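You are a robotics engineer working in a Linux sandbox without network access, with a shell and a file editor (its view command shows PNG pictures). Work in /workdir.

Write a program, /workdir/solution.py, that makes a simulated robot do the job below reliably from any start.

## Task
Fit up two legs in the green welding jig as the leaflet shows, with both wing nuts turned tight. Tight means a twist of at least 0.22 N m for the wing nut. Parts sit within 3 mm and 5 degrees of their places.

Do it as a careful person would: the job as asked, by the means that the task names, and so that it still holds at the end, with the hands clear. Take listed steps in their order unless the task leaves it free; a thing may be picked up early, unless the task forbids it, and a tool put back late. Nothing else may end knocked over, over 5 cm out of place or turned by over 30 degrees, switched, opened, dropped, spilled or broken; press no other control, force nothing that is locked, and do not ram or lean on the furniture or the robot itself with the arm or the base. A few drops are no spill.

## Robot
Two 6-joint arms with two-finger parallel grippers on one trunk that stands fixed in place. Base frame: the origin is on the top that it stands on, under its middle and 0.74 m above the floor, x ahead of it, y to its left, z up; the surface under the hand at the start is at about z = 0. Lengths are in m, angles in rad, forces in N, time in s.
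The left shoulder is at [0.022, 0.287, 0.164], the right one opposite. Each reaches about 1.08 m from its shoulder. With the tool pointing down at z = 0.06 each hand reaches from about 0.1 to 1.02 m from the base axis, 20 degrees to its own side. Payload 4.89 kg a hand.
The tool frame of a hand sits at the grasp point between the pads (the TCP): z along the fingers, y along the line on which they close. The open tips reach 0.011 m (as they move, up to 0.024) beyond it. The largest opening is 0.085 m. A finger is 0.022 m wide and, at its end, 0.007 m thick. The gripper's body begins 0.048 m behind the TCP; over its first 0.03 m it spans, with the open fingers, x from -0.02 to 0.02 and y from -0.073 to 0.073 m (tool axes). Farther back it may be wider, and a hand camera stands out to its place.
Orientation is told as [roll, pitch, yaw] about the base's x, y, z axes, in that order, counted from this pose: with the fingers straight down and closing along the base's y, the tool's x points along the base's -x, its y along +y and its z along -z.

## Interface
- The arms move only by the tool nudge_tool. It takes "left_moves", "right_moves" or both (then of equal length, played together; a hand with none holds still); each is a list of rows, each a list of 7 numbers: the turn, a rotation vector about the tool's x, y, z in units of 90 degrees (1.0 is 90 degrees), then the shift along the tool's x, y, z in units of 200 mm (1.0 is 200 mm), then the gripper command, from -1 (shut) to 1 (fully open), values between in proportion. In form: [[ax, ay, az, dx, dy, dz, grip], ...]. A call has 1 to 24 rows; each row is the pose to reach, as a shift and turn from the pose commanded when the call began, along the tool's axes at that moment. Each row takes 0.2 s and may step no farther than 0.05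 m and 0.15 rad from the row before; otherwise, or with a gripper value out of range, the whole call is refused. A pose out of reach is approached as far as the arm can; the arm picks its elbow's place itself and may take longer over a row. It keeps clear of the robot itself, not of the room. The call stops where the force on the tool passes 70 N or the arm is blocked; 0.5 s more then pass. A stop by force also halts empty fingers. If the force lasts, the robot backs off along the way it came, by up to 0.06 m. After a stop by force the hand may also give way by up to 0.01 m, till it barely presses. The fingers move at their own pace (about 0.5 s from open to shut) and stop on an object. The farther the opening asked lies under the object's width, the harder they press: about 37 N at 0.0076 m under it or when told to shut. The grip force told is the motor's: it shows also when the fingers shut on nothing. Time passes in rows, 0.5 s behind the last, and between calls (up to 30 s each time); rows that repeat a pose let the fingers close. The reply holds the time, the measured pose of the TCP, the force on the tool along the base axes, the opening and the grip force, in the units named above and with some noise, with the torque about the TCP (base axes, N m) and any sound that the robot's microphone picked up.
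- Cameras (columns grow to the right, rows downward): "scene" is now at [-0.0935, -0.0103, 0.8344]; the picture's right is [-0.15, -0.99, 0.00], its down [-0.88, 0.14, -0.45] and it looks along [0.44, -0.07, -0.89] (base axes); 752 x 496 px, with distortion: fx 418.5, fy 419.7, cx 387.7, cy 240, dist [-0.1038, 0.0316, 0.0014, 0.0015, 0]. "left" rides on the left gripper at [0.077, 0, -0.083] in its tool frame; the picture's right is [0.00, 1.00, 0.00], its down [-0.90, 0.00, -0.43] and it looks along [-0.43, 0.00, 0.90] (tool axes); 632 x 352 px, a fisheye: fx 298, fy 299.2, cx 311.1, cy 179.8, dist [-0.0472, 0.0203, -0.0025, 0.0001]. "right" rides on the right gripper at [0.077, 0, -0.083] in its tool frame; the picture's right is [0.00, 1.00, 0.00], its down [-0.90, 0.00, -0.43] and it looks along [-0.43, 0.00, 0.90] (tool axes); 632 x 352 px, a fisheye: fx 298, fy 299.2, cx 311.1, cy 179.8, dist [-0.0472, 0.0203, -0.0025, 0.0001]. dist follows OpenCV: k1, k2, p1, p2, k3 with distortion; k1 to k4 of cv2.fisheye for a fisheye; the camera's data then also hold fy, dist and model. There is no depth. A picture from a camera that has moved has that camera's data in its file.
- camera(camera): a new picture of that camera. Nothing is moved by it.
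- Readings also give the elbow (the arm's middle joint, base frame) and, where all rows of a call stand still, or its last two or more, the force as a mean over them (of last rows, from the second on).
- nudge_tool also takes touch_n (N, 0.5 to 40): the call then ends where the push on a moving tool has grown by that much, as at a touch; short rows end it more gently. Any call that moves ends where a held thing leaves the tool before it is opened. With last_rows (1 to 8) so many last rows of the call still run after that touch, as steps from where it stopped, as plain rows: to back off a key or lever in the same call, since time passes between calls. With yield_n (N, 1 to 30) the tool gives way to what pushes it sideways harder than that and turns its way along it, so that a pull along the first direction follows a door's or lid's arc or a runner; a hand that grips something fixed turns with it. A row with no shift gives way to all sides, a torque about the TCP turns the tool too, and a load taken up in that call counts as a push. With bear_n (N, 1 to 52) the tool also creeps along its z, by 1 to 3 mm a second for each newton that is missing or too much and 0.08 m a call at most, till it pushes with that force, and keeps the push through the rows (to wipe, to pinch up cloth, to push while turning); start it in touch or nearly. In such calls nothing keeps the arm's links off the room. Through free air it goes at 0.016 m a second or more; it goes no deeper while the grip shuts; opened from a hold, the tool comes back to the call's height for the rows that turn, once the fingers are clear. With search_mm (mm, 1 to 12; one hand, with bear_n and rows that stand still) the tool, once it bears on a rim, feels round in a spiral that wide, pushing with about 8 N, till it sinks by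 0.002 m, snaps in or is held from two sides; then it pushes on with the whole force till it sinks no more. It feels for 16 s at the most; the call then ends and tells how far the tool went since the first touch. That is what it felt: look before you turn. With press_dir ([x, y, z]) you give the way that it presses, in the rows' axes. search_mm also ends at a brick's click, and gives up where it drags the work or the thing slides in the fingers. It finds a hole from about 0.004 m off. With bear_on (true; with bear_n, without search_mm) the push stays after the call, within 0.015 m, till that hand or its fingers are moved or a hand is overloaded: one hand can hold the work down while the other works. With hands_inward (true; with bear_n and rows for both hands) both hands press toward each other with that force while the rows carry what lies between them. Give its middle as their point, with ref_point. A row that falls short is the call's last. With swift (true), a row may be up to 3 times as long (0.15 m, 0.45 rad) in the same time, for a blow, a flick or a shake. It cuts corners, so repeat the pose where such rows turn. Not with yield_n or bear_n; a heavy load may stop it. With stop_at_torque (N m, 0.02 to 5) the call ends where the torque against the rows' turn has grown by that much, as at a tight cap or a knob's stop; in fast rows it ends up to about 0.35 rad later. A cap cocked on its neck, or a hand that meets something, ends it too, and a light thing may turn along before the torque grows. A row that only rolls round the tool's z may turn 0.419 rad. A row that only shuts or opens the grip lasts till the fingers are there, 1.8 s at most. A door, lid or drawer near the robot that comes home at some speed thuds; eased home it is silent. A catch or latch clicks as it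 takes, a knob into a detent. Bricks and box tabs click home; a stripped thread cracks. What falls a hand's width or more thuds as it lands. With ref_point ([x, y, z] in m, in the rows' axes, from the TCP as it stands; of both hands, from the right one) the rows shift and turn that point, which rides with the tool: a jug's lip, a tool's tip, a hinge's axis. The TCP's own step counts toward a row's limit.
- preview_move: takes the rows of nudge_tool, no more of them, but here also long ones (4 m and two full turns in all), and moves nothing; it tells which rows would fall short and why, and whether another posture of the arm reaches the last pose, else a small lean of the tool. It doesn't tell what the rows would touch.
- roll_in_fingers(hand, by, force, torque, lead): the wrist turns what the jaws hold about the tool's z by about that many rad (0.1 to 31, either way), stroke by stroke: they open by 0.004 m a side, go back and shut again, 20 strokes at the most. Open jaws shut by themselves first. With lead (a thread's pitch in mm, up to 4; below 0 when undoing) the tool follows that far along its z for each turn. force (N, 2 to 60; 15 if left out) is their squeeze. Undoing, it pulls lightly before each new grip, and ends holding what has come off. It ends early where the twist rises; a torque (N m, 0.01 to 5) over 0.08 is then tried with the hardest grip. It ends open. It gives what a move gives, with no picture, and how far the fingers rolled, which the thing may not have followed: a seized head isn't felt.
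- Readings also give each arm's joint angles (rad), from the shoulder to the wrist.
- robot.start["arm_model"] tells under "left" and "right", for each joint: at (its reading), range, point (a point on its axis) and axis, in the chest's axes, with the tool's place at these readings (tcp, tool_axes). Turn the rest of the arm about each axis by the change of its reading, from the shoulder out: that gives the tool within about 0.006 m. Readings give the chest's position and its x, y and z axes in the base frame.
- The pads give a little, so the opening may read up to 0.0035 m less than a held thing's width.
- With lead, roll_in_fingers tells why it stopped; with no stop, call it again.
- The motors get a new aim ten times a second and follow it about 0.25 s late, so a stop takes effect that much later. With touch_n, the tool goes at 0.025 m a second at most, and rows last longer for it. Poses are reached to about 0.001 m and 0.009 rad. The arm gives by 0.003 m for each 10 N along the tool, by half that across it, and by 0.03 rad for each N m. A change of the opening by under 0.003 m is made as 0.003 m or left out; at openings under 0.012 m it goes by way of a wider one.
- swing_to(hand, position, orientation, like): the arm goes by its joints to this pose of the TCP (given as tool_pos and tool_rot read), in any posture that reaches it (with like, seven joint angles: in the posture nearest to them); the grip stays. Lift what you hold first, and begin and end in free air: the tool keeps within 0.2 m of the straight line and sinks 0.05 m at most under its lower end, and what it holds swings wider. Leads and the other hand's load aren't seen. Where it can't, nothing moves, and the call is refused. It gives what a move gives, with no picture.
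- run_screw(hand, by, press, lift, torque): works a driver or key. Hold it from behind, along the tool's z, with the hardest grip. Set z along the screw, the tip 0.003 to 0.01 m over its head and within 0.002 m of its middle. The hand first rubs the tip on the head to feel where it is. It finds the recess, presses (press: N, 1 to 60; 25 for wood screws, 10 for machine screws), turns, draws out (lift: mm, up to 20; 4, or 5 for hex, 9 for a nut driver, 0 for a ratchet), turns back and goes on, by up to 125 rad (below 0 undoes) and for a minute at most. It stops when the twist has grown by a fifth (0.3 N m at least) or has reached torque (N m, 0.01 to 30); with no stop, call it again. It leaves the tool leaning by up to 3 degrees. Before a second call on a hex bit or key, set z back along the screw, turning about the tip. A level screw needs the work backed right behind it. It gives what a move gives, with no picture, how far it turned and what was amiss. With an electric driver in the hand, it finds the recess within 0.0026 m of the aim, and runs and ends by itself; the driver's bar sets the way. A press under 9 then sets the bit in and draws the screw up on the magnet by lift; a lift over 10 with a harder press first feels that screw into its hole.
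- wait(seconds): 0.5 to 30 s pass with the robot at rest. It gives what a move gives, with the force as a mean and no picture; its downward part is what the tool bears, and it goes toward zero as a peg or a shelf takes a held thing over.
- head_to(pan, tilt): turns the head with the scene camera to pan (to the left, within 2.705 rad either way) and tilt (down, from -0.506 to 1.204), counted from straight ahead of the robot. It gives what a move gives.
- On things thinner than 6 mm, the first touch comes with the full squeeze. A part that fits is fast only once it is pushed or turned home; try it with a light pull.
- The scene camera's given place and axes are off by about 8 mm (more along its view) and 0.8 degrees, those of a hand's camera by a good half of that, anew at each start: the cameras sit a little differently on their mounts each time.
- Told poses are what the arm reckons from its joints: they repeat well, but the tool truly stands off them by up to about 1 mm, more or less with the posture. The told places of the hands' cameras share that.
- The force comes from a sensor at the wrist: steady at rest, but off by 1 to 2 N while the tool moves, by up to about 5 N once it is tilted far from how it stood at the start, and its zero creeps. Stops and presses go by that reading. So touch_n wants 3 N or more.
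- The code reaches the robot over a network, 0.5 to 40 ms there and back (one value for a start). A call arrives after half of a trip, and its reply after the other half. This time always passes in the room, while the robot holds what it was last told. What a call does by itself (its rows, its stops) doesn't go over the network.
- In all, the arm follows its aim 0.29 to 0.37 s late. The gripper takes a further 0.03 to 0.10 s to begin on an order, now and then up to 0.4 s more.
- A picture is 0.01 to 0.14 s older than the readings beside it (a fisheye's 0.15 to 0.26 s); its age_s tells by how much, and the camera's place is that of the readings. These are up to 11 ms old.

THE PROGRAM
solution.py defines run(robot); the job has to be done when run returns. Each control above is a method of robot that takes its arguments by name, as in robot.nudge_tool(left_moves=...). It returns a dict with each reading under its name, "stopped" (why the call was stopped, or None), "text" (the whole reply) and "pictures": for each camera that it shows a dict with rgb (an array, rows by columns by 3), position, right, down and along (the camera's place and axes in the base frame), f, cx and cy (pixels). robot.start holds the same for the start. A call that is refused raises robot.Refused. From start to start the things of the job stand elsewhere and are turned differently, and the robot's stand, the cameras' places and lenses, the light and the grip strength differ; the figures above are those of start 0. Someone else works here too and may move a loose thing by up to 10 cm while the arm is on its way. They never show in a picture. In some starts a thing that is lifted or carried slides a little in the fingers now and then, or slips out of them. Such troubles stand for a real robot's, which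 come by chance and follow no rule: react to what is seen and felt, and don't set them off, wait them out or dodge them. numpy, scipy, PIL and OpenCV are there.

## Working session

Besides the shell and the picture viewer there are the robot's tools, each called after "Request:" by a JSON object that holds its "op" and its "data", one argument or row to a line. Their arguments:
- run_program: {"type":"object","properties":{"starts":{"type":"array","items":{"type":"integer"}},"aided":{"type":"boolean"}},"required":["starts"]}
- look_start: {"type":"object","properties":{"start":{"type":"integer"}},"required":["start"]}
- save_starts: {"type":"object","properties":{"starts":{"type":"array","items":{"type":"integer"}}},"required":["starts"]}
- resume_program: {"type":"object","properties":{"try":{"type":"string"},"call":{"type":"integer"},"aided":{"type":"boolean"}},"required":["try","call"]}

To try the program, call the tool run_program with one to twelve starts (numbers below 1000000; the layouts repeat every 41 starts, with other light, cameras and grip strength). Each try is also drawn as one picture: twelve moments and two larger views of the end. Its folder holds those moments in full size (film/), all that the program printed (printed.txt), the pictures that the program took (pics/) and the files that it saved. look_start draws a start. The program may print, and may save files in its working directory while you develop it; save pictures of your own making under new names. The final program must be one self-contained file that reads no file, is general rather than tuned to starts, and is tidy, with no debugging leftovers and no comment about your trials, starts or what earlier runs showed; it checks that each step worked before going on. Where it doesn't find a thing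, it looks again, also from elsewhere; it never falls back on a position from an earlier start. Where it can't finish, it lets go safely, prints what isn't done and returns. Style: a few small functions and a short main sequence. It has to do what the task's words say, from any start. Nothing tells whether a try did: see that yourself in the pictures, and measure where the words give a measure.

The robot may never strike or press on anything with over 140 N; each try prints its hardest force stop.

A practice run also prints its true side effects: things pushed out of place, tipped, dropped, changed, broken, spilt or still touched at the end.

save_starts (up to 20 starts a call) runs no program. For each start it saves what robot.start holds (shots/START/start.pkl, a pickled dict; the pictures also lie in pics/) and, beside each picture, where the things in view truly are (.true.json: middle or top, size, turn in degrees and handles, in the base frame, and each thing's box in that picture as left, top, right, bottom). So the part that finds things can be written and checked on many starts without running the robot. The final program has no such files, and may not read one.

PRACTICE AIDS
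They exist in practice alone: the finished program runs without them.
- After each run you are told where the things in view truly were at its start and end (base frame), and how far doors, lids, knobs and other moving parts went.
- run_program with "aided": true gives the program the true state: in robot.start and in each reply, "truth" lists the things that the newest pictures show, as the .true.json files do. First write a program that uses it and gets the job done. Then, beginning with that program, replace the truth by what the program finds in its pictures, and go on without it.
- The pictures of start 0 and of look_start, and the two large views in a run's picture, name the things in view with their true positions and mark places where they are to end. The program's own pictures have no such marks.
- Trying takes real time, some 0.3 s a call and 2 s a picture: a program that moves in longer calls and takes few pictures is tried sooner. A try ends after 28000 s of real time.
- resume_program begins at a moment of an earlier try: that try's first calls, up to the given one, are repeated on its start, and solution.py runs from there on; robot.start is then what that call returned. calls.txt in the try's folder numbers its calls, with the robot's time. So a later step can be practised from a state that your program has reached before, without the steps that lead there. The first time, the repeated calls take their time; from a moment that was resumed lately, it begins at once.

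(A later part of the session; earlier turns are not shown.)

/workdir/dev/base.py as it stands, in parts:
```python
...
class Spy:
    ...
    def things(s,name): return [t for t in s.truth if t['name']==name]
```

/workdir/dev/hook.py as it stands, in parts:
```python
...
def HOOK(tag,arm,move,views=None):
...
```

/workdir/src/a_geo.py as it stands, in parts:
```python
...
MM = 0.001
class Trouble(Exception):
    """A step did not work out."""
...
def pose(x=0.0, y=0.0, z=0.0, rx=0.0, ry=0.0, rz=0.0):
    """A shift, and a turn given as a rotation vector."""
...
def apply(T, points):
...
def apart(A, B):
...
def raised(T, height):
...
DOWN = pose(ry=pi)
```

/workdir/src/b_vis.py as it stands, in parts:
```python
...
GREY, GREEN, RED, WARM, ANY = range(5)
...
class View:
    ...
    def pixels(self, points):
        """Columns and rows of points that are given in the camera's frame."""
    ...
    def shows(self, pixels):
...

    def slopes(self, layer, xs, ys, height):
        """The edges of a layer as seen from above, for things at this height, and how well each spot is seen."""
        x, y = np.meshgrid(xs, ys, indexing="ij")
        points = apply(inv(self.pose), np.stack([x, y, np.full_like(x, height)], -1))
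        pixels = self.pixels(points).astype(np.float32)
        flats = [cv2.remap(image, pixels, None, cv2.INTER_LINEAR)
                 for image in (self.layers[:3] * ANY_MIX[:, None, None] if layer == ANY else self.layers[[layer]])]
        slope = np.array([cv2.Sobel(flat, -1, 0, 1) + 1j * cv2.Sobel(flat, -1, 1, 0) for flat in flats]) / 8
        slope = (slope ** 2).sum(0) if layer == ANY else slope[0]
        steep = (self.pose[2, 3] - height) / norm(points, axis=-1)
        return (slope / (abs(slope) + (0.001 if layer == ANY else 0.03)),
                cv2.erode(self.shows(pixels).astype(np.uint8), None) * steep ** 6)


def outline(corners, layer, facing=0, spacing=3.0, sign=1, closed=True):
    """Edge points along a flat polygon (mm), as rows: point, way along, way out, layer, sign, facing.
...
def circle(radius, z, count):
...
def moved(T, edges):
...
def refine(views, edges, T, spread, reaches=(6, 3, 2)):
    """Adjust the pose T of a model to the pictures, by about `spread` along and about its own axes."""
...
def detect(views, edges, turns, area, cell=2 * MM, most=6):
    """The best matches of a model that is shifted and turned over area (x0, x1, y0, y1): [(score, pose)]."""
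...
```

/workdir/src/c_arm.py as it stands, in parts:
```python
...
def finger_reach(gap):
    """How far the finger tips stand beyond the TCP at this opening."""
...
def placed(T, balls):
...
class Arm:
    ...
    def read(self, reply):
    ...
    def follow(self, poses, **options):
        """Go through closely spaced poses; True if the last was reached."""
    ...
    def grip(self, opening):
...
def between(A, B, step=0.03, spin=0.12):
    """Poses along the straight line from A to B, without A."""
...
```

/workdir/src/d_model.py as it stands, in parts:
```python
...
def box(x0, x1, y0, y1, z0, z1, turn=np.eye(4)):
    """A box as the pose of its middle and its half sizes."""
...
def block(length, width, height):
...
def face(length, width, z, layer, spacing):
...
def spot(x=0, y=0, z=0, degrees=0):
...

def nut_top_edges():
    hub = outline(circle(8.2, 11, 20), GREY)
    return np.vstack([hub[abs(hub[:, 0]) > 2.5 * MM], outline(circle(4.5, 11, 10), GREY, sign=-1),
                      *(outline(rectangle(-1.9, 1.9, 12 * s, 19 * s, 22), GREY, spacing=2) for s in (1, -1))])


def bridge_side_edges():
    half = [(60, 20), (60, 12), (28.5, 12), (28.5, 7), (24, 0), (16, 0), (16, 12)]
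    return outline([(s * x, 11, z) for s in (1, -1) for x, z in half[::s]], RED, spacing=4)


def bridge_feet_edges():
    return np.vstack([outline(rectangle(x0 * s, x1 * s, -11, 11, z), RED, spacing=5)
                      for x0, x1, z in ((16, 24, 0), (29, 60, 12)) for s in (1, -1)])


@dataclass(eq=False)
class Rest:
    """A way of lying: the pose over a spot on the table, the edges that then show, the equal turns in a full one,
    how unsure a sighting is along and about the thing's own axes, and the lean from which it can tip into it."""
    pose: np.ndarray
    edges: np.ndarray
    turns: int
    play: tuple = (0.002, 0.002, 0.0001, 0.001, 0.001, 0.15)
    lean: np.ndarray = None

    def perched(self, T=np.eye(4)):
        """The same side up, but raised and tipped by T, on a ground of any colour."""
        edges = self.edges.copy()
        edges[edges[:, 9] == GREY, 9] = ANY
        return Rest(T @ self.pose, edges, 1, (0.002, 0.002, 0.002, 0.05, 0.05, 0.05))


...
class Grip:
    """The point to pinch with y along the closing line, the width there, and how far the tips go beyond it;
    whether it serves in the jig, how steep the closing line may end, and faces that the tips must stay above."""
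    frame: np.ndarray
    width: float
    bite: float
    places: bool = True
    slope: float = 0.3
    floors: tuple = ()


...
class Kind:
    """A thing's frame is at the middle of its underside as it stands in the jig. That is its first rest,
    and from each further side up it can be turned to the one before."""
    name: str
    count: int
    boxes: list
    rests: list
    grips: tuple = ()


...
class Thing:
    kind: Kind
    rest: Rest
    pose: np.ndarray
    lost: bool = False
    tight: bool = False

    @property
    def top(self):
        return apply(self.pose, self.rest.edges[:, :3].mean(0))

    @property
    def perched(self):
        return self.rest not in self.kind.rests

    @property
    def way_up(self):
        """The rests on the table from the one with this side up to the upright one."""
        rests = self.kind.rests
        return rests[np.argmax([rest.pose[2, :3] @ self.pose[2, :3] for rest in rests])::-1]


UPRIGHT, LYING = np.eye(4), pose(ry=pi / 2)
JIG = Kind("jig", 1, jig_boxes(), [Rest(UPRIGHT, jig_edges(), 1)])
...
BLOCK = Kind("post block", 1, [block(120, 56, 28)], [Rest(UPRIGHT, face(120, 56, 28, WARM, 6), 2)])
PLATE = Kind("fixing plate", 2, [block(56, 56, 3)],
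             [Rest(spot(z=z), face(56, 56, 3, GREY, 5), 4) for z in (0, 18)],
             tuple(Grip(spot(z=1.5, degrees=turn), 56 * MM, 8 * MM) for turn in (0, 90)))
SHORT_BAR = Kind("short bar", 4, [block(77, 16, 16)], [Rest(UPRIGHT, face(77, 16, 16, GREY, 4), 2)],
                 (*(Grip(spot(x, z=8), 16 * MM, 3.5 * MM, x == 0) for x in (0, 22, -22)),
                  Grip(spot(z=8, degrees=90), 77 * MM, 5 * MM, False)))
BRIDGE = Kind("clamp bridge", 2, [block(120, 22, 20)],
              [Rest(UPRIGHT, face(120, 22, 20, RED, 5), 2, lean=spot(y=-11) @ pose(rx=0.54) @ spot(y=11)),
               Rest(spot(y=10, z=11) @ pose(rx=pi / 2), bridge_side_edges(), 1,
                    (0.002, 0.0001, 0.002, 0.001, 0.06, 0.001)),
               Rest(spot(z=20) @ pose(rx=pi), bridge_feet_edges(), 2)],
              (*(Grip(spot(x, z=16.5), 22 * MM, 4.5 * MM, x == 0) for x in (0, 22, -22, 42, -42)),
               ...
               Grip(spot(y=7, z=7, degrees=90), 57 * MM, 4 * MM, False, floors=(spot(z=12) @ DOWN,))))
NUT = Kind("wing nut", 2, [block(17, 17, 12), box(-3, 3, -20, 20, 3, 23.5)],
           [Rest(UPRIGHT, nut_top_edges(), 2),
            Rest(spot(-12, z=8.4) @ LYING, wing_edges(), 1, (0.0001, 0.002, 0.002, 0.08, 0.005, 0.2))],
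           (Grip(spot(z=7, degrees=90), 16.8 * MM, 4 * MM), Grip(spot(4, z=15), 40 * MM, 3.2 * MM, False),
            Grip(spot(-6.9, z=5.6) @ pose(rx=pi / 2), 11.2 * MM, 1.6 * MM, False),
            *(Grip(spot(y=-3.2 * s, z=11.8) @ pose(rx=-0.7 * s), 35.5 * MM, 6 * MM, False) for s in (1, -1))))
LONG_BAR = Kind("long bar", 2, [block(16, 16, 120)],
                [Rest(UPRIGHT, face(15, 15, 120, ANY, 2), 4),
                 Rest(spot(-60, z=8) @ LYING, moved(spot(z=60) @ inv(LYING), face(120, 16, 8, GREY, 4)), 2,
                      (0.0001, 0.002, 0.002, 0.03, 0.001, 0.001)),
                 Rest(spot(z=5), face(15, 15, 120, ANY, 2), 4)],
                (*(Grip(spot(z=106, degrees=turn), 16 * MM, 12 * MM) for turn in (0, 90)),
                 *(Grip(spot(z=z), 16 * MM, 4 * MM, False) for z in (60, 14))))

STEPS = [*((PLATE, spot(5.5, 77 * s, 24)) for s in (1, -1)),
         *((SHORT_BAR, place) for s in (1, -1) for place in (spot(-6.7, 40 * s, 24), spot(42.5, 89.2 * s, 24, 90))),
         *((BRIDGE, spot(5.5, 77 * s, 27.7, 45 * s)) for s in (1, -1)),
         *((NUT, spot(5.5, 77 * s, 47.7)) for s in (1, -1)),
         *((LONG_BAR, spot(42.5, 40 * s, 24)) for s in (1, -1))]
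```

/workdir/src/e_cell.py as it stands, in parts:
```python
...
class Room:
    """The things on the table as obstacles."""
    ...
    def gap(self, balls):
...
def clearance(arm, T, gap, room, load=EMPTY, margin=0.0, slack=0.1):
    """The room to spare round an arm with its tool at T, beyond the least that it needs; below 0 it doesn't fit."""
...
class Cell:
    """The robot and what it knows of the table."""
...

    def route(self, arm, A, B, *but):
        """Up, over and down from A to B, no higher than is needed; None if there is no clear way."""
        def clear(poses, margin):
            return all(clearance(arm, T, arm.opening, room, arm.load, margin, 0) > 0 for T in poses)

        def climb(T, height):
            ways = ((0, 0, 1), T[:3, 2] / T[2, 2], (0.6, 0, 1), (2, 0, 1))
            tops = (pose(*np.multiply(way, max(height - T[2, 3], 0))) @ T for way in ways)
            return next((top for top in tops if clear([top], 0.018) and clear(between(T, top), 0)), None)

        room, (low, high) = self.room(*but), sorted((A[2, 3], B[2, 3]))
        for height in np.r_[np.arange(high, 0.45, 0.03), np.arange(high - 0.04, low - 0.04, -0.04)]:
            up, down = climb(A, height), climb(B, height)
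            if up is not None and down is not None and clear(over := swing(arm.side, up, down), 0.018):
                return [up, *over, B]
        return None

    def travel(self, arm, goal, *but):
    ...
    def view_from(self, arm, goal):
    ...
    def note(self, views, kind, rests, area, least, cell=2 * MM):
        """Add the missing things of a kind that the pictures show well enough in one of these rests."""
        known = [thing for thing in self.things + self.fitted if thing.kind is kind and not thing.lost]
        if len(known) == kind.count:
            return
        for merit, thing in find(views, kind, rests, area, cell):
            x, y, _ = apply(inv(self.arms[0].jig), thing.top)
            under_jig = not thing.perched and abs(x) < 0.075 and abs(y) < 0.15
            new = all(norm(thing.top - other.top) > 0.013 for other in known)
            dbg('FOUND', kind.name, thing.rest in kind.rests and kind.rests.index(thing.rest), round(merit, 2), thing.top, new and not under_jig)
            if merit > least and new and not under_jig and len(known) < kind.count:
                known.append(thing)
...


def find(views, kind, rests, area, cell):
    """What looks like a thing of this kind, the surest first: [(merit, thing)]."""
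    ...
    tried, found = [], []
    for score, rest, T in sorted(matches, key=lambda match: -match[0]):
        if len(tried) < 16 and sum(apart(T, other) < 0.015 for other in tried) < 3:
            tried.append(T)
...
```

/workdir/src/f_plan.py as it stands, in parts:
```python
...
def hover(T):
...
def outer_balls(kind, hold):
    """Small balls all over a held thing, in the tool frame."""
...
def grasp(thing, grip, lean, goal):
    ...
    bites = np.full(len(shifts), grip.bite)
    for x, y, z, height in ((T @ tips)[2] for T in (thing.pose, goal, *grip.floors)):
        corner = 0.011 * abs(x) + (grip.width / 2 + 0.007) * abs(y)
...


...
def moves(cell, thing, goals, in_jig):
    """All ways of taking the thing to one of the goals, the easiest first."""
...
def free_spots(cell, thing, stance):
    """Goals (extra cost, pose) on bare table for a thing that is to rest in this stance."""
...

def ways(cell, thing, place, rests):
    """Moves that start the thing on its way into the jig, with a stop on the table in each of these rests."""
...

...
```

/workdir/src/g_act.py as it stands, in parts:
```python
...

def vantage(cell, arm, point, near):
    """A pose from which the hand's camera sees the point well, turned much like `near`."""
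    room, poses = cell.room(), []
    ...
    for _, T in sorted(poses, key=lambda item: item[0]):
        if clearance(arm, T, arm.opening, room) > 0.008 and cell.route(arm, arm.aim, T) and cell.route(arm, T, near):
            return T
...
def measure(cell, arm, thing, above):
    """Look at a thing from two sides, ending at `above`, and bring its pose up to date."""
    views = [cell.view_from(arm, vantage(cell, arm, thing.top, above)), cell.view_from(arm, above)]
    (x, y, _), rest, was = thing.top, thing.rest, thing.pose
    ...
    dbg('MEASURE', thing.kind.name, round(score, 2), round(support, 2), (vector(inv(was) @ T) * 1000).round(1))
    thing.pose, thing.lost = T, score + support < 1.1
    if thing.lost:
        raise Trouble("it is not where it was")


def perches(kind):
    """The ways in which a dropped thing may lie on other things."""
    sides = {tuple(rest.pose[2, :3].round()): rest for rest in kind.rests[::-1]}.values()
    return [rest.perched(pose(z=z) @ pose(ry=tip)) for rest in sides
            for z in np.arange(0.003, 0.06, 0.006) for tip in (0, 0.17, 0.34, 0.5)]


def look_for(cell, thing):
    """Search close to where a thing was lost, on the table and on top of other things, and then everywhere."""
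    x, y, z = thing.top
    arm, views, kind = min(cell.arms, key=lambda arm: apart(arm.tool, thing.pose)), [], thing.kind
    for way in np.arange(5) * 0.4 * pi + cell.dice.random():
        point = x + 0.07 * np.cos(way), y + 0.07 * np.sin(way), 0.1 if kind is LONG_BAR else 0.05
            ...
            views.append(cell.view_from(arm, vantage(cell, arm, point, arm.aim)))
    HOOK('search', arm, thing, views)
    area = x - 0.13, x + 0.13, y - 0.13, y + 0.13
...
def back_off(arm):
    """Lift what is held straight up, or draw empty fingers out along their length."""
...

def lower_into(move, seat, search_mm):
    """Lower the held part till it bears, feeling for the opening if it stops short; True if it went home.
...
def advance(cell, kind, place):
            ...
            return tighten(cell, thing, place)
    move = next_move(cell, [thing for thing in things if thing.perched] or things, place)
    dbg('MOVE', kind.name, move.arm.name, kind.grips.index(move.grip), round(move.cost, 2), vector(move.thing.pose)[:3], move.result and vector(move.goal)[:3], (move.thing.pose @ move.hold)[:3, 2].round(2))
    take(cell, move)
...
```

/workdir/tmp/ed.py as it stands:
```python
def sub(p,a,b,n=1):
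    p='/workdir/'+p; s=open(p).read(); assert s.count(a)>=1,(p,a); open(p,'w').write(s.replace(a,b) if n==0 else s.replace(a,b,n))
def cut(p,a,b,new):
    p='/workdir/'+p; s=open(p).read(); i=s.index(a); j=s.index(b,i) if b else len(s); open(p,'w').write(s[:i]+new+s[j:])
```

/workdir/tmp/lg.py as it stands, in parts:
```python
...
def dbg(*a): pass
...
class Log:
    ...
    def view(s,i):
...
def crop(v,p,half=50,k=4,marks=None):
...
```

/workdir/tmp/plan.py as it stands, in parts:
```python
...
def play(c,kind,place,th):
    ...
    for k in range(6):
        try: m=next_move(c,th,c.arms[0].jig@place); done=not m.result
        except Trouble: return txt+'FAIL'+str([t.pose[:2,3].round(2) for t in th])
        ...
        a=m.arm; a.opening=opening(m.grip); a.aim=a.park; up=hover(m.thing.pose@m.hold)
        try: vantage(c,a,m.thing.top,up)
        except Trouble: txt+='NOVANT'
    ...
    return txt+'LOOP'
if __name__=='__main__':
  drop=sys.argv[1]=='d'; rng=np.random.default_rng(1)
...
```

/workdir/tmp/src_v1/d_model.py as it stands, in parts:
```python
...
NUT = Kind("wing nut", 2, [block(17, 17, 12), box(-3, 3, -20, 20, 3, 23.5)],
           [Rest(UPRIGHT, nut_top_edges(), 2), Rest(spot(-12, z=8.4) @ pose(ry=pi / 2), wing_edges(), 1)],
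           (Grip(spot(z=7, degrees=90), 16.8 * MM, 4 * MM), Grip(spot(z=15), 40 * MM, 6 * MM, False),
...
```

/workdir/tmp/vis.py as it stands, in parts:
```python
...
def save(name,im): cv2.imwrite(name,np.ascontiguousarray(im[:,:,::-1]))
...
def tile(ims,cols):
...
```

```bash
cd /workdir/tmp; cp -r ../src src_v2; cat > e1.py <<'E'
from ed import *
cut('src/d_model.py','def bridge_feet_edges','@dataclass','''def bridge_feet_edges():
    foot, end = [(16, 11), (24, 11), (35, 0), (24, -11), (16, -11)], [(32, 11), (60, 11), (60, -11), (32, -11)]
    return np.vstack([*(outline([(s * x, y, 0) for x, y in foot], ANY) for s in (1, -1)),
                      *(outline([(s * x, y, 12) for x, y in end], RED, spacing=5, closed=False) for s in (1, -1)),
                      outline(circle(4.5, 12, 8), RED, sign=-1)])


''')
sub('src/d_model.py','''and the lean from which it can tip into it."""''','''and the lean from which it then falls upright."""''')
sub('src/d_model.py','    lean: np.ndarray = None\n','    lean: np.ndarray = None\n')
sub('src/d_model.py','return Rest(T @ self.pose, edges, 1, (0.002, 0.002, 0.002, 0.05, 0.05, 0.05))','return Rest(T @ self.pose, edges, self.turns, (0.002, 0.002, 0.002, 0.05, 0.05, 0.05))')
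sub('src/d_model.py''','''    whether it serves in the jig, how steep the closing line may end, and faces that the tips must stay above."""''','''    whether it serves in the jig, and how steep the closing line may end."""''')
sub('src/d_model.py','    floors: tuple = ()\n','')
sub('src/d_model.py''','''That is its first rest,
    and from each further side up it can be turned to the one before."""''','''That is its first rest."""''')
cut('src/d_model.py','    @property\n    def way_up','UPRIGHT, LYING','''    @property
    def side(self):
        """The rest on the table that has the same side up."""
        return max(self.kind.rests, key=lambda rest: rest.pose[2, :3] @ self.pose[2, :3])


''')
cut('src/d_model.py','BRIDGE = Kind','NUT = Kind','''BRIDGE = Kind("clamp bridge", 2, [box(-60, 60, -11, 11, 12, 20), block(72, 22, 12)],
              [Rest(UPRIGHT, face(120, 22, 20, RED, 5), 2),
               Rest(spot(y=10, z=11) @ pose(rx=pi / 2), bridge_side_edges(), 1,
                    (0.002, 0.0001, 0.002, 0.001, 0.06, 0.001), spot(y=-11) @ pose(rx=0.54) @ spot(y=11)),
               Rest(spot(z=20) @ pose(rx=pi), bridge_feet_edges(), 2,
                    lean=spot(60) @ pose(ry=1.26) @ spot(-60, z=-12))],
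              (*(Grip(spot(x, z=16.5), 22 * MM, 4.5 * MM, x == 0) for x in (0, 22, -22, 42, -42)),
               *(Grip(spot(x, 9, 16) @ pose(rx=pi / 2), 8 * MM, 2.5 * MM, False, 0.9) for x in (0, 45, -45))))
''')
sub('src/d_model.py','''11.2 * MM, 1.6 * MM, False),
            *(Grip(spot(y=-3.2 * s, z=11.8) @ pose(rx=-0.7 * s), 35.5 * MM, 6 * MM, False) for s in (1, -1))))''','11.2 * MM, 1.6 * MM, False)))')
sub('src/f_plan.py','for T in (thing.pose, goal, *grip.floors)','for T in (thing.pose, goal)')
cut('src/f_plan.py','def ways(',None,'''def ways(cell, thing, place, stops):
    """Moves that start the thing on its way into the jig, with a stop on the table for each (rest, lean)."""
    if not stops:
        turns = 12 if thing.kind is NUT else thing.kind.rests[0].turns
        yield from moves(cell, thing, [(0, place @ pose(rz=2 * pi * k / turns)) for k in range(turns)], True)
        return
    start, tried, (rest, lean) = thing.pose, [], stops[0]
    for move in moves(cell, thing, free_spots(cell, thing, rest.pose @ lean), False):
        if not any(move.goal is goal for goal in tried):
            tried.append(move.goal)
            result = Thing(thing.kind, rest, move.goal @ inv(lean))
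            thing.pose = result.pose
            onward = next(ways(cell, thing, place, stops[1:]), None)
            thing.pose = start
            if onward:
                yield replace(move, cost=move.cost + onward.cost, result=result)


def next_move(cell, things, place):
    """The easiest next move for one of the things, or None. One that lies badly is first put elsewhere as it is."""
    found, upright = [], things[0].kind.rests[0]
    for skip in (1, 0):
        for thing in things:
            side = thing.side
            stops = [(side, UPRIGHT), (upright, UPRIGHT if side.lean is None else side.lean)][:1 + (side is not upright)]
            if not (skip and thing.perched):
                found += itertools.islice(ways(cell, thing, place, stops[skip:]), 4)
        if any(move.cost < (1 if move.thing.side is upright else 1.6) for move in found):
            break
    found.sort(key=lambda move: move.cost + cell.doubt * cell.dice.random())
    return next((move for move in found if cell.route(move.arm, move.arm.park, hover(move.thing.pose @ move.hold))), None)
''')
cut('src/g_act.py','def perches','def look_for','''def perches(kind):
    """The ways in which a dropped thing may lie on other things, in steps that raise its rim by 1 cm."""
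    rests = []
    for rest in {tuple(rest.pose[2, :3].round()): rest for rest in kind.rests[::-1]}.values():
        steps = 0.01 / np.clip(abs(apply(rest.pose, rest.edges[:, :3])[:, :2]).max(0), MM, None)
        tips = [np.arange(-int(0.75 / step), 0.75 / step) * step for step in steps]
        rests += [rest.perched(pose(z=z, rx=rx, ry=ry))
                  for z, ry, rx in itertools.product(np.arange(0.003, 0.07, 0.006), *tips)]
    return rests


''')
E
python3 e1.py
cat > srch.py <<'E'
from lg import *
import time
K={k.name:k for k in(PLATE,SHORT_BAR,BRIDGE,NUT,LONG_BAR)}
def case(r,k):
    L=Log(r); s=L.searches[k]; kind=K[s['kind']]; J=L.arms['left'][1]
    views=[L.view(i) for i in s['views']]
    tr={}
    for i in s['views']:
        for t in L.shots[i]['truth'] or []:
            if t['name']==s['kind']: tr[tuple(np.round(t['centre'],2))]=t
    fitted=[Thing(kd,kd.rests[0],J@p) for kd,p in STEPS if any(n==kd.name and norm(apply(J@p,kd.rests[0].edges[:,:3].mean(0))-top)<0.006 for n,top in s['known'])]
    return L,s,kind,J,views,list(tr.values()),fitted
MID={'fixing plate':1.5,'short bar':8,'clamp bridge':10,'wing nut':12,'long bar':60}
if __name__=='__main__':
  for a in sys.argv[1:]:
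    r,k=a.split(':'); L,s,kind,J,views,tr,fitted=case('0'+r.replace('_','_start'),int(k))
    x,y,_=s['top']; area=x-.13,x+.13,y-.13,y+.13; t0=time.time()
    for rests,cell in((kind.rests,1.5*MM),(perches(kind),2*MM)):
        f=find(views,kind,rests,area,cell); o=[]; seen=[]
        for m,t in f:
            c=apply(t.pose,[0,0,MID[kind.name]*MM])
            if any(norm(c-q)<0.006 for q in seen): continue
            seen.append(c)
            d=min(norm(c-u['centre']) for u in tr) if tr else 9
            isf=any(g.kind is kind and norm(g.top-t.top)<0.013 for g in fitted)
            if not isf and len(o)<4: o.append(f"{m:.2f}/{d*1000:.0f}mm/t{np.degrees(np.arccos(t.pose[2,2])):.0f}")
        print(a,kind.name,len(rests),*o,round(time.time()-t0),flush=True)
E
(python3 srch.py 21_1:0 21_1:1 21_1:2 21_1:3 21_2:0 21_2:1 21_4:0 > o1.txt &  python3 srch.py 21_5:3 21_5:4 21_5:7 21_6:1 21_6:8 21_6:9 21_7:0 >o2.txt; wait); cat o1.txt o2.txt
```

```text
21_1:0 short bar 1 0.55/12mm/t0 0.54/68mm/t0 0.51/120mm/t0 0.48/109mm/t0 0
21_1:0 short bar 60 0.99/1mm/t1 0.68/18mm/t2 0.67/25mm/t1 0.62/16mm/t1 4
21_1:1 short bar 1 0.63/87mm/t0 0.55/108mm/t0 0.54/72mm/t0 0.48/68mm/t0 0
21_1:1 short bar 60 0.78/3mm/t16 0.71/20mm/t3 0.70/17mm/t2 0.62/21mm/t3 4
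21_1:2 short bar 1 0.56/60mm/t0 0.54/70mm/t0 0.50/65mm/t0 0.50/61mm/t0 0
21_1:2 short bar 60 0.79/1mm/t3 0.69/19mm/t1 0.61/18mm/t1 0.61/17mm/t30 4
21_1:3 clamp bridge 3 0.52/12mm/t0 0.45/24mm/t0 0.32/64mm/t0 0.28/34mm/t90 1
21_1:3 clamp bridge 324 0.96/1mm/t1 0.53/26mm/t17 0.52/16mm/t28 0.50/15mm/t28 14
21_2:0 wing nut 2 0.45/89mm/t90 0.42/37mm/t0 0.41/117mm/t90 0.40/31mm/t90 1
21_2:0 wing nut 72 0.77/2mm/t1 0.51/35mm/t90 0.50/14mm/t91 0.49/36mm/t1 4
21_2:1 long bar 3 0.87/1mm/t0 0.59/130mm/t0 0.51/60mm/t90 0.48/67mm/t90 1
21_2:1 long bar 120 0.81/1mm/t0 0.69/63mm/t87 0.68/67mm/t87 0.61/68mm/t102 8
21_4:0 fixing plate 2 0.36/71mm/t0 0.36/81mm/t0 0.35/126mm/t0 0.31/158mm/t0 1
21_4:0 fixing plate 300 0.75/2mm/t36 0.61/108mm/t47 0.58/95mm/t0 0.57/106mm/t47 6
21_5:3 clamp bridge 3 0.68/5mm/t180 0.35/50mm/t0 0.34/30mm/t0 0.29/22mm/t180 1
21_5:3 clamp bridge 324 0.87/1mm/t176 0.51/27mm/t34 0.51/17mm/t28 0.50/21mm/t34 15
21_5:4 clamp bridge 3 0.86/1mm/t180 0.39/26mm/t0 0.28/43mm/t180 0.27/32mm/t180 1
21_5:4 clamp bridge 324 0.85/1mm/t180 0.43/12mm/t29 0.43/24mm/t36 0.42/19mm/t38 15
21_5:7 clamp bridge 3 0.91/20mm/t180 0.29/52mm/t180 0.25/32mm/t180 0.25/86mm/t0 1
21_5:7 clamp bridge 324 0.90/20mm/t180 0.49/28mm/t38 0.46/30mm/t37 0.46/25mm/t36 15
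21_6:1 wing nut 2 0.35/3mm/t0 0.34/117mm/t0 0.31/15mm/t0 0.30/111mm/t0 1
21_6:1 wing nut 72 0.67/12mm/t2 0.40/23mm/t89 0.37/194mm/t89 0.36/21mm/t90 4
21_6:8 long bar 3 0.58/70mm/t90 0.56/117mm/t90 0.56/68mm/t90 0.55/133mm/t90 1
21_6:8 long bar 120 0.67/118mm/t92 0.63/111mm/t87 0.60/70mm/t130 0.60/58mm/t128 7
21_6:9 long bar 3 0.53/133mm/t90 0.50/19mm/t0 0.49/129mm/t90 0.48/130mm/t90 1
21_6:9 long bar 120 0.70/94mm/t1 0.70/88mm/t0 0.62/118mm/t93 0.59/74mm/t1 7
21_7:0 wing nut 2 0.49/226mm/t90 0.47/13mm/t90 0.45/203mm/t90 0.45/187mm/t0 1
21_7:0 wing nut 72 0.77/3mm/t90 0.61/214mm/t91 0.55/22mm/t90 0.54/212mm/t90 4
```

```bash
cd /workdir/tmp; cat > v1.py <<'E'
from lg import *
L=Log('021_start6')
ims=[]
for k in (8,9):
    s=L.searches[k]
    for i in s['views']:
        ims.append(crop(L.view(i),np.array([0.322,0.025,0.05]),110,1))
save('v1.png',tile(ims,5))
E
python3 v1.py
```

```text
(no output)
```

View /workdir/tmp/v1.png

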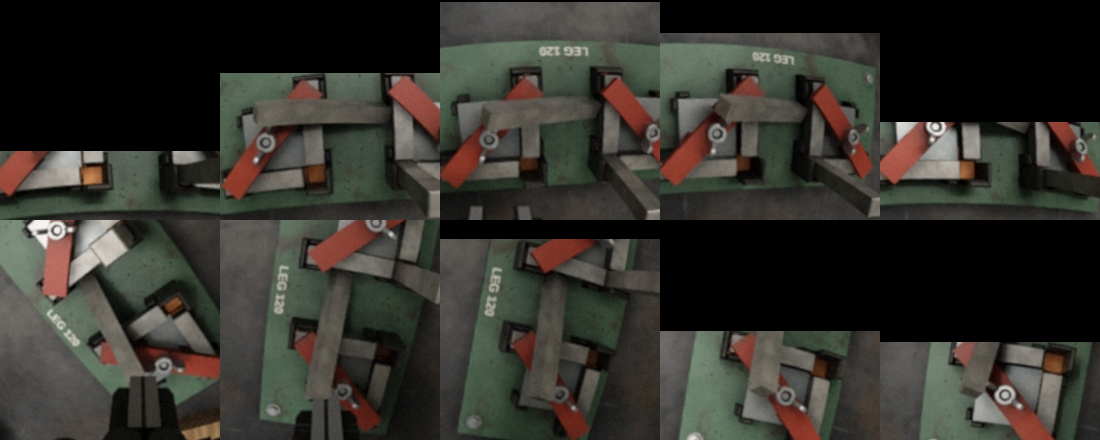

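```bash
cd /workdir/tmp; cat > e2.py <<'E'
from ed import *
sub('src/d_model.py','''That is its first rest."""
    name: str
    count: int
    boxes: list
    rests: list
    grips: tuple = ()
''','''That is its first rest.
    The `askew` rests need something to lean on, or luck."""
    name: str
    count: int
    boxes: list
    rests: list
    grips: tuple = ()
    askew: tuple = ()
''')
cut('src/d_model.py','def nut_top_edges','def bridge_side_edges','''def nut_end_edges(z, root, tip):
    """The hub's end at height z, and the rims of the wings from root to tip (radius, height)."""
    hub = outline(circle(8.2, z, 20), GREY)
    wing = [(-1.9, *root), (1.9, *root), (1.9, *tip), (-1.9, *tip)]
    return np.vstack([hub[abs(hub[:, 0]) > 2.5 * MM], outline(circle(4.5, z, 10), GREY, sign=-1),
                      *(outline(np.multiply(wing, (1, s, 1)), GREY, spacing=2) for s in (1, -1))])


''')
sub('src/d_model.py','nut_top_edges()','nut_end_edges(11, (12, 22), (19, 22))')
sub('src/d_model.py','11.2 * MM, 1.6 * MM, False)))','''11.2 * MM, 1.6 * MM, False)),
           (Rest(spot(z=21) @ pose(rx=pi), nut_end_edges(0, (10, 4), (18, 11)), 2),))''')
sub('src/d_model.py','''77 * MM, 5 * MM, False)))''','''77 * MM, 5 * MM, False)),
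                 (Rest(UPRIGHT, face(77, 21.5, 9, GREY, 4), 2),))''')
sub('src/d_model.py','''Rest(spot(-60, z=8) @ LYING, moved(spot(z=60) @ inv(LYING), face(120, 16, 8, GREY, 4)), 2,''','''Rest(FLAT, moved(inv(FLAT), face(120, 16, 16, GREY, 4)), 2,''')
sub('src/d_model.py','''for z in (60, 14))))''','''for z in (60, 14))),
                (Rest(FLAT, moved(inv(FLAT), face(120, 21.5, 9, GREY, 4)), 2),))''')
sub('src/d_model.py','UPRIGHT, LYING = np.eye(4), pose(ry=pi / 2)','UPRIGHT, FLAT = np.eye(4), spot(-60, z=8) @ pose(ry=pi / 2)')
sub('src/d_model.py','spot(-12, z=8.4) @ LYING','spot(-12, z=8.4) @ pose(ry=pi / 2)')
sub('src/g_act.py','for rest in {tuple(rest.pose[2, :3].round()): rest for rest in kind.rests[::-1]}.values():','for rest in [*{tuple(rest.pose[2, :3].round()): rest for rest in kind.rests[::-1]}.values(), *kind.askew]:')
# clashes
sub('src/e_cell.py','''    def route(self''','''    def clashes(self, thing):
        """Whether a thing is thought to be where another one is."""
        middle = np.r_[(thing.pose @ thing.kind.boxes[0][0])[:3, 3], MM]
        return Room(self.fitted).gap(middle[None]) < 0 or any(
            other.kind is thing.kind and other is not thing and not other.lost and norm(thing.top - other.top) < 0.013
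            for other in self.things + self.fitted)

    def route(self''')
cut('src/e_cell.py','        known = [thing for thing in self.things + self.fitted if thing.kind is kind','def find','''        missing = kind.count - sum(thing.kind is kind and not thing.lost for thing in self.things + self.fitted)
        found = find(views, kind, rests, area, cell) if missing else []
        for merit, thing in sorted(found, key=lambda item: -item[0] - self.doubt / 3 * self.dice.random()):
            x, y, _ = apply(inv(self.arms[0].jig), thing.top)
            under_jig = not thing.perched and abs(x) < 0.075 and abs(y) < 0.15
            dbg('FOUND', kind.name, thing.rest in kind.rests and kind.rests.index(thing.rest), round(merit, 2), thing.top, not self.clashes(thing) and not under_jig)
            if missing and merit > least and not under_jig and not self.clashes(thing):
                self.things.append(thing)
                missing -= 1
        if not missing:
            self.things = [thing for thing in self.things if not (thing.kind is kind and thing.lost)]


''')
sub('src/e_cell.py','len(tried) < 16 and','len(tried) < 30 and')
sub('src/g_act.py','score + support < 1.1\n','score + support < 1.1\n    thing.lost |= cell.clashes(thing)\n')
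sub('src/g_act.py','''def vantage(cell, arm, point, near):
    """A pose from which the hand's camera sees the point well, turned much like `near`."""''','''def vantage(cell, arm, point, near, then):
    """A pose from which the hand's camera sees the point well, turned much like `near`, on the way to `then`."""''')
sub('src/g_act.py','cell.route(arm, T, near):','cell.route(arm, T, then):')
sub('src/g_act.py','vantage(cell, arm, thing.top, above))','vantage(cell, arm, thing.top, above, above))')
cut('src/g_act.py','    x, y, z = thing.top\n    arm, views','    HOOK(\'search\'','''    x, y = thing.top[:2] + cell.dice.uniform(-1, 1, 2) * np.clip(cell.doubt - 0.1, 0, 0.1)
    arm, views, kind = min(cell.arms, key=lambda arm: apart(arm.tool, thing.pose)), [], thing.kind
    for way in np.arange(5) * 0.4 * pi + cell.dice.random():
        point = x - 0.04 * np.cos(way), y - 0.04 * np.sin(way), 0.13 if kind is LONG_BAR else 0.08
        with contextlib.suppress(Trouble):
            views.append(cell.view_from(arm, vantage(cell, arm, point, pose(rz=way) @ DOWN, arm.aim)))
''')
sub('src/g_act.py','def lower_into(','''def drag(cell, thing):
    """Put shut fingers on a thing that is too hemmed in to be taken, and draw it toward more room."""
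    room, balls, options = cell.room(thing), outer_balls(thing.kind, inv(thing.pose)), []
    balls = balls[balls[:, 2] > balls[:, 2].mean()]
    for arm, turn, way in itertools.product(cell.arms, np.arange(8) * pi / 4, np.arange(12) * pi / 6):
        start = pose(*thing.top, rz=turn) @ DOWN @ pose(z=-finger_reach(0))
        shifts = between(UPRIGHT, pose(0.04 * np.cos(way), 0.04 * np.sin(way)), 0.005)
        spare = [clearance(arm, shift @ start, 0, room) for shift in shifts]
        if min(spare) > 0 and thing.top[2] < 0.1:
            gain = np.minimum(spare, [room.gap(placed(shift, balls)) for shift in shifts]).mean()
            options.append((gain * (1 + cell.doubt * cell.dice.random()), arm, start, shifts))
    if not options:
        raise Trouble("no way to take it was found")
    _, arm, start, shifts = max(options, key=lambda option: option[0])
    dbg('DRAG', arm.name, thing.top, shifts[-1][:2, 3], _)
    arm.opening = 0
    cell.travel(arm, hover(start))
    if arm.move(raised(start, 0.025)):
        arm.move(raised(start, -0.01), step=0.002, touch_n=4)
    arm.follow([raised(shift @ arm.aim, -1.5 * MM) for shift in shifts], touch_n=15)
    thing.pose, thing.lost = shifts[-1] @ thing.pose, True
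    back_off(arm)


def lower_into(''')
sub('src/g_act.py','''    move = next_move(cell, [thing for thing in things if thing.perched] or things, place)
''','''    things = [thing for thing in things if thing.perched] or things
    move = next_move(cell, things, place)
    if not move:
        return drag(cell, cell.dice.choice(things))
''')
E
python3 e2.py; sed -i 's/try: m=next_move(c,th,c.arms\[0\].jig@place); done=not m.result/try: m=next_move(c,th,c.arms[0].jig@place); done=not m.result/; s/except Trouble: return txt+.FAIL./except AttributeError: return txt+"FAIL"/; s/vantage(c,a,m.thing.top,up)/vantage(c,a,m.thing.top,up,up)/' plan.py
(python3 srch.py 21_1:0 21_1:1 21_1:2 21_2:0 21_2:1 21_6:1 21_6:2 21_6:8 21_6:9 21_6:10 21_7:0 > o1.txt &  timeout 500 python3 plan.py d 0 1 2 3 4 5 >o2.txt 2>&1; wait); cat o1.txt o2.txt
```

```text
21_1:0 short bar 1 0.55/12mm/t0 0.54/68mm/t0 0.51/120mm/t0 0.48/109mm/t0 0
21_1:0 short bar 120 0.99/1mm/t1 0.68/18mm/t2 0.63/99mm/t30 0.62/16mm/t1 7
21_1:1 short bar 1 0.63/87mm/t0 0.55/108mm/t0 0.54/72mm/t0 0.48/68mm/t0 0
21_1:1 short bar 120 0.78/3mm/t16 0.71/20mm/t3 0.70/17mm/t2 0.67/23mm/t7 7
21_1:2 short bar 1 0.56/60mm/t0 0.54/70mm/t0 0.50/65mm/t0 0.50/61mm/t0 0
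21_1:2 short bar 120 0.79/1mm/t3 0.69/19mm/t1 0.64/15mm/t2 0.62/61mm/t2 7
21_2:0 wing nut 2 0.45/89mm/t90 0.42/37mm/t0 0.41/117mm/t90 0.40/31mm/t90 1
21_2:0 wing nut 108 0.77/2mm/t1 0.63/12mm/t179 0.54/10mm/t147 0.51/35mm/t90 6
21_2:1 long bar 3 0.87/1mm/t0 0.59/130mm/t0 0.51/60mm/t90 0.48/67mm/t90 1
21_2:1 long bar 228 0.81/94mm/t90 0.81/1mm/t0 0.69/63mm/t87 0.68/67mm/t87 11
21_6:1 wing nut 2 0.35/3mm/t0 0.34/117mm/t0 0.31/15mm/t0 0.30/111mm/t0 1
21_6:1 wing nut 108 0.81/1mm/t178 0.67/12mm/t2 0.40/23mm/t89 0.37/194mm/t89 6
21_6:2 wing nut 2 0.79/2mm/t90 0.43/28mm/t90 0.42/23mm/t90 0.39/17mm/t90 1
21_6:2 wing nut 108 0.76/2mm/t93 0.52/7mm/t92 0.42/14mm/t89 0.39/28mm/t91 6
21_6:8 long bar 3 0.58/70mm/t90 0.56/117mm/t90 0.56/68mm/t90 0.55/133mm/t90 1
21_6:8 long bar 228 0.79/62mm/t90 0.72/2mm/t116 0.69/12mm/t116 0.67/118mm/t92 12
21_6:9 long bar 3 0.53/133mm/t90 0.50/19mm/t0 0.49/129mm/t90 0.48/130mm/t90 2
21_6:9 long bar 228 0.83/62mm/t90 0.70/94mm/t1 0.70/88mm/t0 0.67/83mm/t0 12
21_6:10 long bar 3 0.72/86mm/t0 0.57/134mm/t90 0.56/56mm/t0 0.53/70mm/t0 1
21_6:10 long bar 228 0.69/85mm/t1 0.68/222mm/t90 0.68/80mm/t1 0.68/87mm/t0 11
21_7:0 wing nut 2 0.49/226mm/t90 0.47/13mm/t90 0.45/203mm/t90 0.45/187mm/t0 1
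21_7:0 wing nut 108 0.77/3mm/t90 0.61/214mm/t91 0.55/22mm/t90 0.54/212mm/t90 6
0 l <rg1 30 c1.5>r l l <lg0 30 c0.7>l <lg1 35 c0.9>l <lg4 55 c1.9>l <lg5 0 c2.0>l <rg1 0 c1.6><rg1 55 c1.2>r <rg2 15 c2.6><rg1 55 c1.2>r <rg0 35 c1.1>r <rg0 35 c1.0>r 37
1 <rg0 15 c1.2>r <lg0 30 c1.3>l <lg0 15 c0.5>l <lg3 0 c0.7>l <lg2 35 c1.1>l - <lg0 55 c1.4>l <rg7 35 c3.2><rg5 0 c1.9>r <rg1 55 c1.2>r <rg2 30 c1.8><rg1 55 c1.0>r <rg2 35 c1.5>r <lg2 45 c1.3>l 41
2 l r <lg0 15 c0.5>l <lg0 15 c0.5>l <lg0 15 c0.6>l <lg1 30 c0.9>l <rg2 55 c2.1>r <lg5 0 c2.2>l <rg1 55 c1.2>r <rg1 15 c1.3><rg1 55 c1.0>r <rg2 35 c1.3>r <rg3 15 c1.4><rg0 45 c0.8>r 59
3 r l l l l <lg3 35 c1.1>l <lg0 0 c1.3><lg0 55 c1.2>l <rg6 15 c2.8><rg5 0 c1.9>r <rg1 0 c1.4><rg1 55 c1.0>r <rg1 0 c1.5><rg1 55 c1.0>r <lg0 15 c1.1><lg0 45 c0.9>l <lg0 0 c1.0><lg0 45 c0.9>l 77
4 <lg1 0 c1.2> r l <lg0 15 c0.4>l <lg1 15 c0.6>l <lg0 30 c0.7>l <rg1 0 c2.2><rg0 55 c1.4>r <rg5 0 c2.2>r <rg1 55 c1.0>r - <lg0 45 c0.9>l <lg0 45 c0.9>l 42
5 r l r <lg0 15 c0.4>l <rg0 15 c0.5>r <lg3 15 c0.8>l <lg0 55 c1.3>l <lg7 0 c2.4>l <rg1 30 c1.7><rg1 55 c1.0>r <rg2 30 c1.8><rg1 55 c0.9>r <lg3 30 c1.6>NOROUTE<lg0 45 c0.9>l <rg2 30 c1.5><rg0 45 c0.8>r 54
```

```bash
cd /workdir/tmp; cat > e3.py <<'E'
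from ed import *
sub('src/b_vis.py','''    def slopes(self''','''    def colours(self, points):
        """The layers at those of the points that are in sight."""
        spots = self.pixels(apply(inv(self.pose), points))
        column, row = spots[self.shows(spots)].round().astype(int).T
        return self.layers[:, row, column]

    def slopes(self''')
cut('src/e_cell.py','def find(',None,'''def off_colour(views, thing):
    """The share of a part's face that is red or green where it should be steel, or not red on a bridge."""
    edges = moved(thing.pose, thing.rest.edges)
    inside = edges[:, :3] - 2 * MM * edges[:, 6:9] * edges[:, 10:11]
    grey, green, red, _ = np.hstack([view.colours(inside) for view in views])
    wrong = (green > 0.45 * grey) | ((red > 0.6 * grey) != (thing.kind is BRIDGE))
    return wrong.sum() / (len(wrong) + 1) if thing.kind.grips else 0


def find(views, kind, rests, area, cell):
    """What looks like a thing of this kind: [(merit, thing)]."""
    matches = [(score, rest, T) for rest in rests for score, T in
               detect(views, moved(rest.pose, rest.edges), np.arange(0, 2 * pi / rest.turns, 0.1), area, cell)]
    tried, found = [], []
    for score, rest, T in sorted(matches, key=lambda match: -match[0]):
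        if len(tried) < 30 and sum(apart(T, other) < 0.015 for other in tried) < 3:
            tried.append(T)
            T, support = refine(views, rest.edges, T @ rest.pose, rest.play)
            thing = Thing(kind, rest, T)
            found.append(((score + support - max(off_colour(views, thing) - 0.2, 0)) / 2, thing))
    return found
''')
s=open('srch.py').read()
s=s.replace("f=find(views,kind,rests,area,cell)","f=sorted(find(views,kind,rests,area,cell),key=lambda i:-i[0])").replace('''.0f}")''','''.0f}/c{off_colour(views,t):.2f}")''').replace("isf=any(g.kind is kind and norm(g.top-t.top)<0.013 for g in fitted)","isf=Cell.clashes(type('C',(),dict(things=[],fitted=fitted)),t)")
open('srch.py','w').write(s)
E
python3 e3.py
(python3 srch.py 21_1:1 21_1:2 21_1:3 21_2:0 21_2:1 21_4:0 21_5:3 19_8:1 19_0:0 > o1.txt &  python3 srch.py 21_6:1 21_6:2 21_6:8 21_6:9 21_6:10 21_7:0 21_2:2 21_5:1 >o2.txt 2>&1; wait); cat o1.txt o2.txt
```

```text
21_1:1 short bar 1 0.63/87mm/t0/c0.01 0.55/108mm/t0/c0.00 0.54/72mm/t0/c0.03 0.48/68mm/t0/c0.16 1
21_1:1 short bar 120 0.78/3mm/t16/c0.00 0.70/17mm/t2/c0.18 0.66/23mm/t7/c0.22 0.61/87mm/t2/c0.01 8
21_1:2 short bar 1 0.54/70mm/t0/c0.01 0.51/60mm/t0/c0.30 0.50/65mm/t0/c0.00 0.44/26mm/t0/c0.00 1
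21_1:2 short bar 120 0.79/1mm/t3/c0.00 0.64/15mm/t2/c0.15 0.61/18mm/t1/c0.03 0.61/17mm/t30/c0.02 7
21_1:3 clamp bridge 3 0.52/12mm/t0/c0.12 0.43/24mm/t0/c0.24 0.27/35mm/t90/c0.20 0.24/17mm/t90/c0.16 1
21_1:3 clamp bridge 324 0.96/1mm/t1/c0.00 0.52/15mm/t27/c0.19 0.50/26mm/t17/c0.25 0.47/11mm/t26/c0.25 16
21_2:0 wing nut 2 0.42/37mm/t0/c0.00 0.41/117mm/t90/c0.10 0.40/31mm/t90/c0.03 0.37/148mm/t90/c0.00 1
21_2:0 wing nut 108 0.77/2mm/t1/c0.00 0.63/12mm/t179/c0.11 0.54/10mm/t147/c0.10 0.51/35mm/t90/c0.09 6
21_2:1 long bar 3 0.87/1mm/t0/c0.00 0.59/130mm/t0/c0.00 0.47/96mm/t90/c0.14 0.44/121mm/t90/c0.03 1
21_2:1 long bar 228 0.81/1mm/t0/c0.00 0.58/63mm/t87/c0.41 0.58/67mm/t87/c0.40 0.57/128mm/t1/c0.00 10
21_4:0 fixing plate 2 0.24/126mm/t0/c0.42 0.19/79mm/t0/c0.39 0.17/158mm/t0/c0.48 0.17/71mm/t0/c0.58 1
21_4:0 fixing plate 300 0.75/2mm/t36/c0.00 0.50/108mm/t47/c0.42 0.48/106mm/t47/c0.39 0.47/112mm/t46/c0.36 7
21_5:3 clamp bridge 3 0.68/5mm/t180/c0.04 0.26/22mm/t180/c0.26 0.23/50mm/t0/c0.44 0.23/30mm/t0/c0.44 2
21_5:3 clamp bridge 324 0.87/1mm/t176/c0.03 0.51/17mm/t28/c0.16 0.49/25mm/t35/c0.20 0.47/27mm/t34/c0.28 16
19_8:1 wing nut 2 0.53/125mm/t90/c0.16 0.44/118mm/t90/c0.17 0.41/104mm/t90/c0.00 0.41/105mm/t0/c0.00 1
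19_8:1 wing nut 108 0.69/2mm/t1/c0.00 0.57/12mm/t179/c0.16 0.49/104mm/t0/c0.00 0.47/62mm/t89/c0.11 6
19_0:0 wing nut 2 0.51/146mm/t90/c0.00 0.47/135mm/t90/c0.00 0.46/100mm/t90/c0.12 0.44/121mm/t90/c0.00 1
19_0:0 wing nut 108 0.70/1mm/t1/c0.00 0.50/137mm/t90/c0.00 0.49/14mm/t90/c0.05 0.48/131mm/t90/c0.00 6
21_6:1 wing nut 2 0.35/3mm/t0/c0.00 0.34/117mm/t0/c0.00 0.31/15mm/t0/c0.00 0.30/111mm/t0/c0.00 1
21_6:1 wing nut 108 0.81/1mm/t178/c0.00 0.67/12mm/t2/c0.00 0.40/23mm/t89/c0.00 0.37/194mm/t89/c0.01 6
21_6:2 wing nut 2 0.79/2mm/t90/c0.00 0.43/28mm/t90/c0.00 0.42/23mm/t90/c0.00 0.39/17mm/t90/c0.00 1
21_6:2 wing nut 108 0.76/2mm/t93/c0.00 0.52/7mm/t92/c0.00 0.42/14mm/t89/c0.00 0.39/28mm/t91/c0.00 6
21_6:8 long bar 3 0.58/70mm/t90/c0.00 0.56/68mm/t90/c0.00 0.51/72mm/t90/c0.00 0.51/100mm/t0/c0.19 1
21_6:8 long bar 228 0.72/2mm/t116/c0.01 0.69/12mm/t116/c0.02 0.62/18mm/t111/c0.02 0.60/70mm/t130/c0.00 11
21_6:9 long bar 3 0.46/35mm/t0/c0.21 0.44/27mm/t0/c0.06 0.44/69mm/t90/c0.09 0.43/68mm/t90/c0.05 1
21_6:9 long bar 228 0.70/94mm/t1/c0.00 0.70/88mm/t0/c0.00 0.67/83mm/t0/c0.00 0.62/0mm/t118/c0.01 11
21_6:10 long bar 3 0.56/56mm/t0/c0.00 0.53/70mm/t0/c0.00 0.46/238mm/t90/c0.00 0.44/98mm/t90/c0.07 1
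21_6:10 long bar 228 0.68/222mm/t90/c0.00 0.68/80mm/t1/c0.14 0.68/87mm/t0/c0.10 0.67/76mm/t1/c0.07 10
21_7:0 wing nut 2 0.49/226mm/t90/c0.00 0.47/13mm/t90/c0.07 0.45/203mm/t90/c0.00 0.45/187mm/t0/c0.00 1
21_7:0 wing nut 108 0.77/3mm/t90/c0.00 0.61/214mm/t91/c0.00 0.54/212mm/t90/c0.01 0.51/195mm/t91/c0.00 6
21_2:2 long bar 3 0.96/2mm/t90/c0.00 0.52/137mm/t0/c0.00 0.52/138mm/t0/c0.00 0.51/138mm/t0/c0.00 1
21_2:2 long bar 228 0.98/2mm/t90/c0.00 0.62/103mm/t0/c0.00 0.61/108mm/t0/c0.00 0.59/20mm/t71/c0.00 10
21_5:1 short bar 1 0.96/1mm/t0/c0.00 0.47/178mm/t0/c0.29 0.38/84mm/t0/c0.36 0.37/78mm/t0/c0.29 0
21_5:1 short bar 120 0.98/1mm/t2/c0.00 0.62/192mm/t12/c0.00 0.59/137mm/t2/c0.33 0.59/86mm/t15/c0.18 7
```

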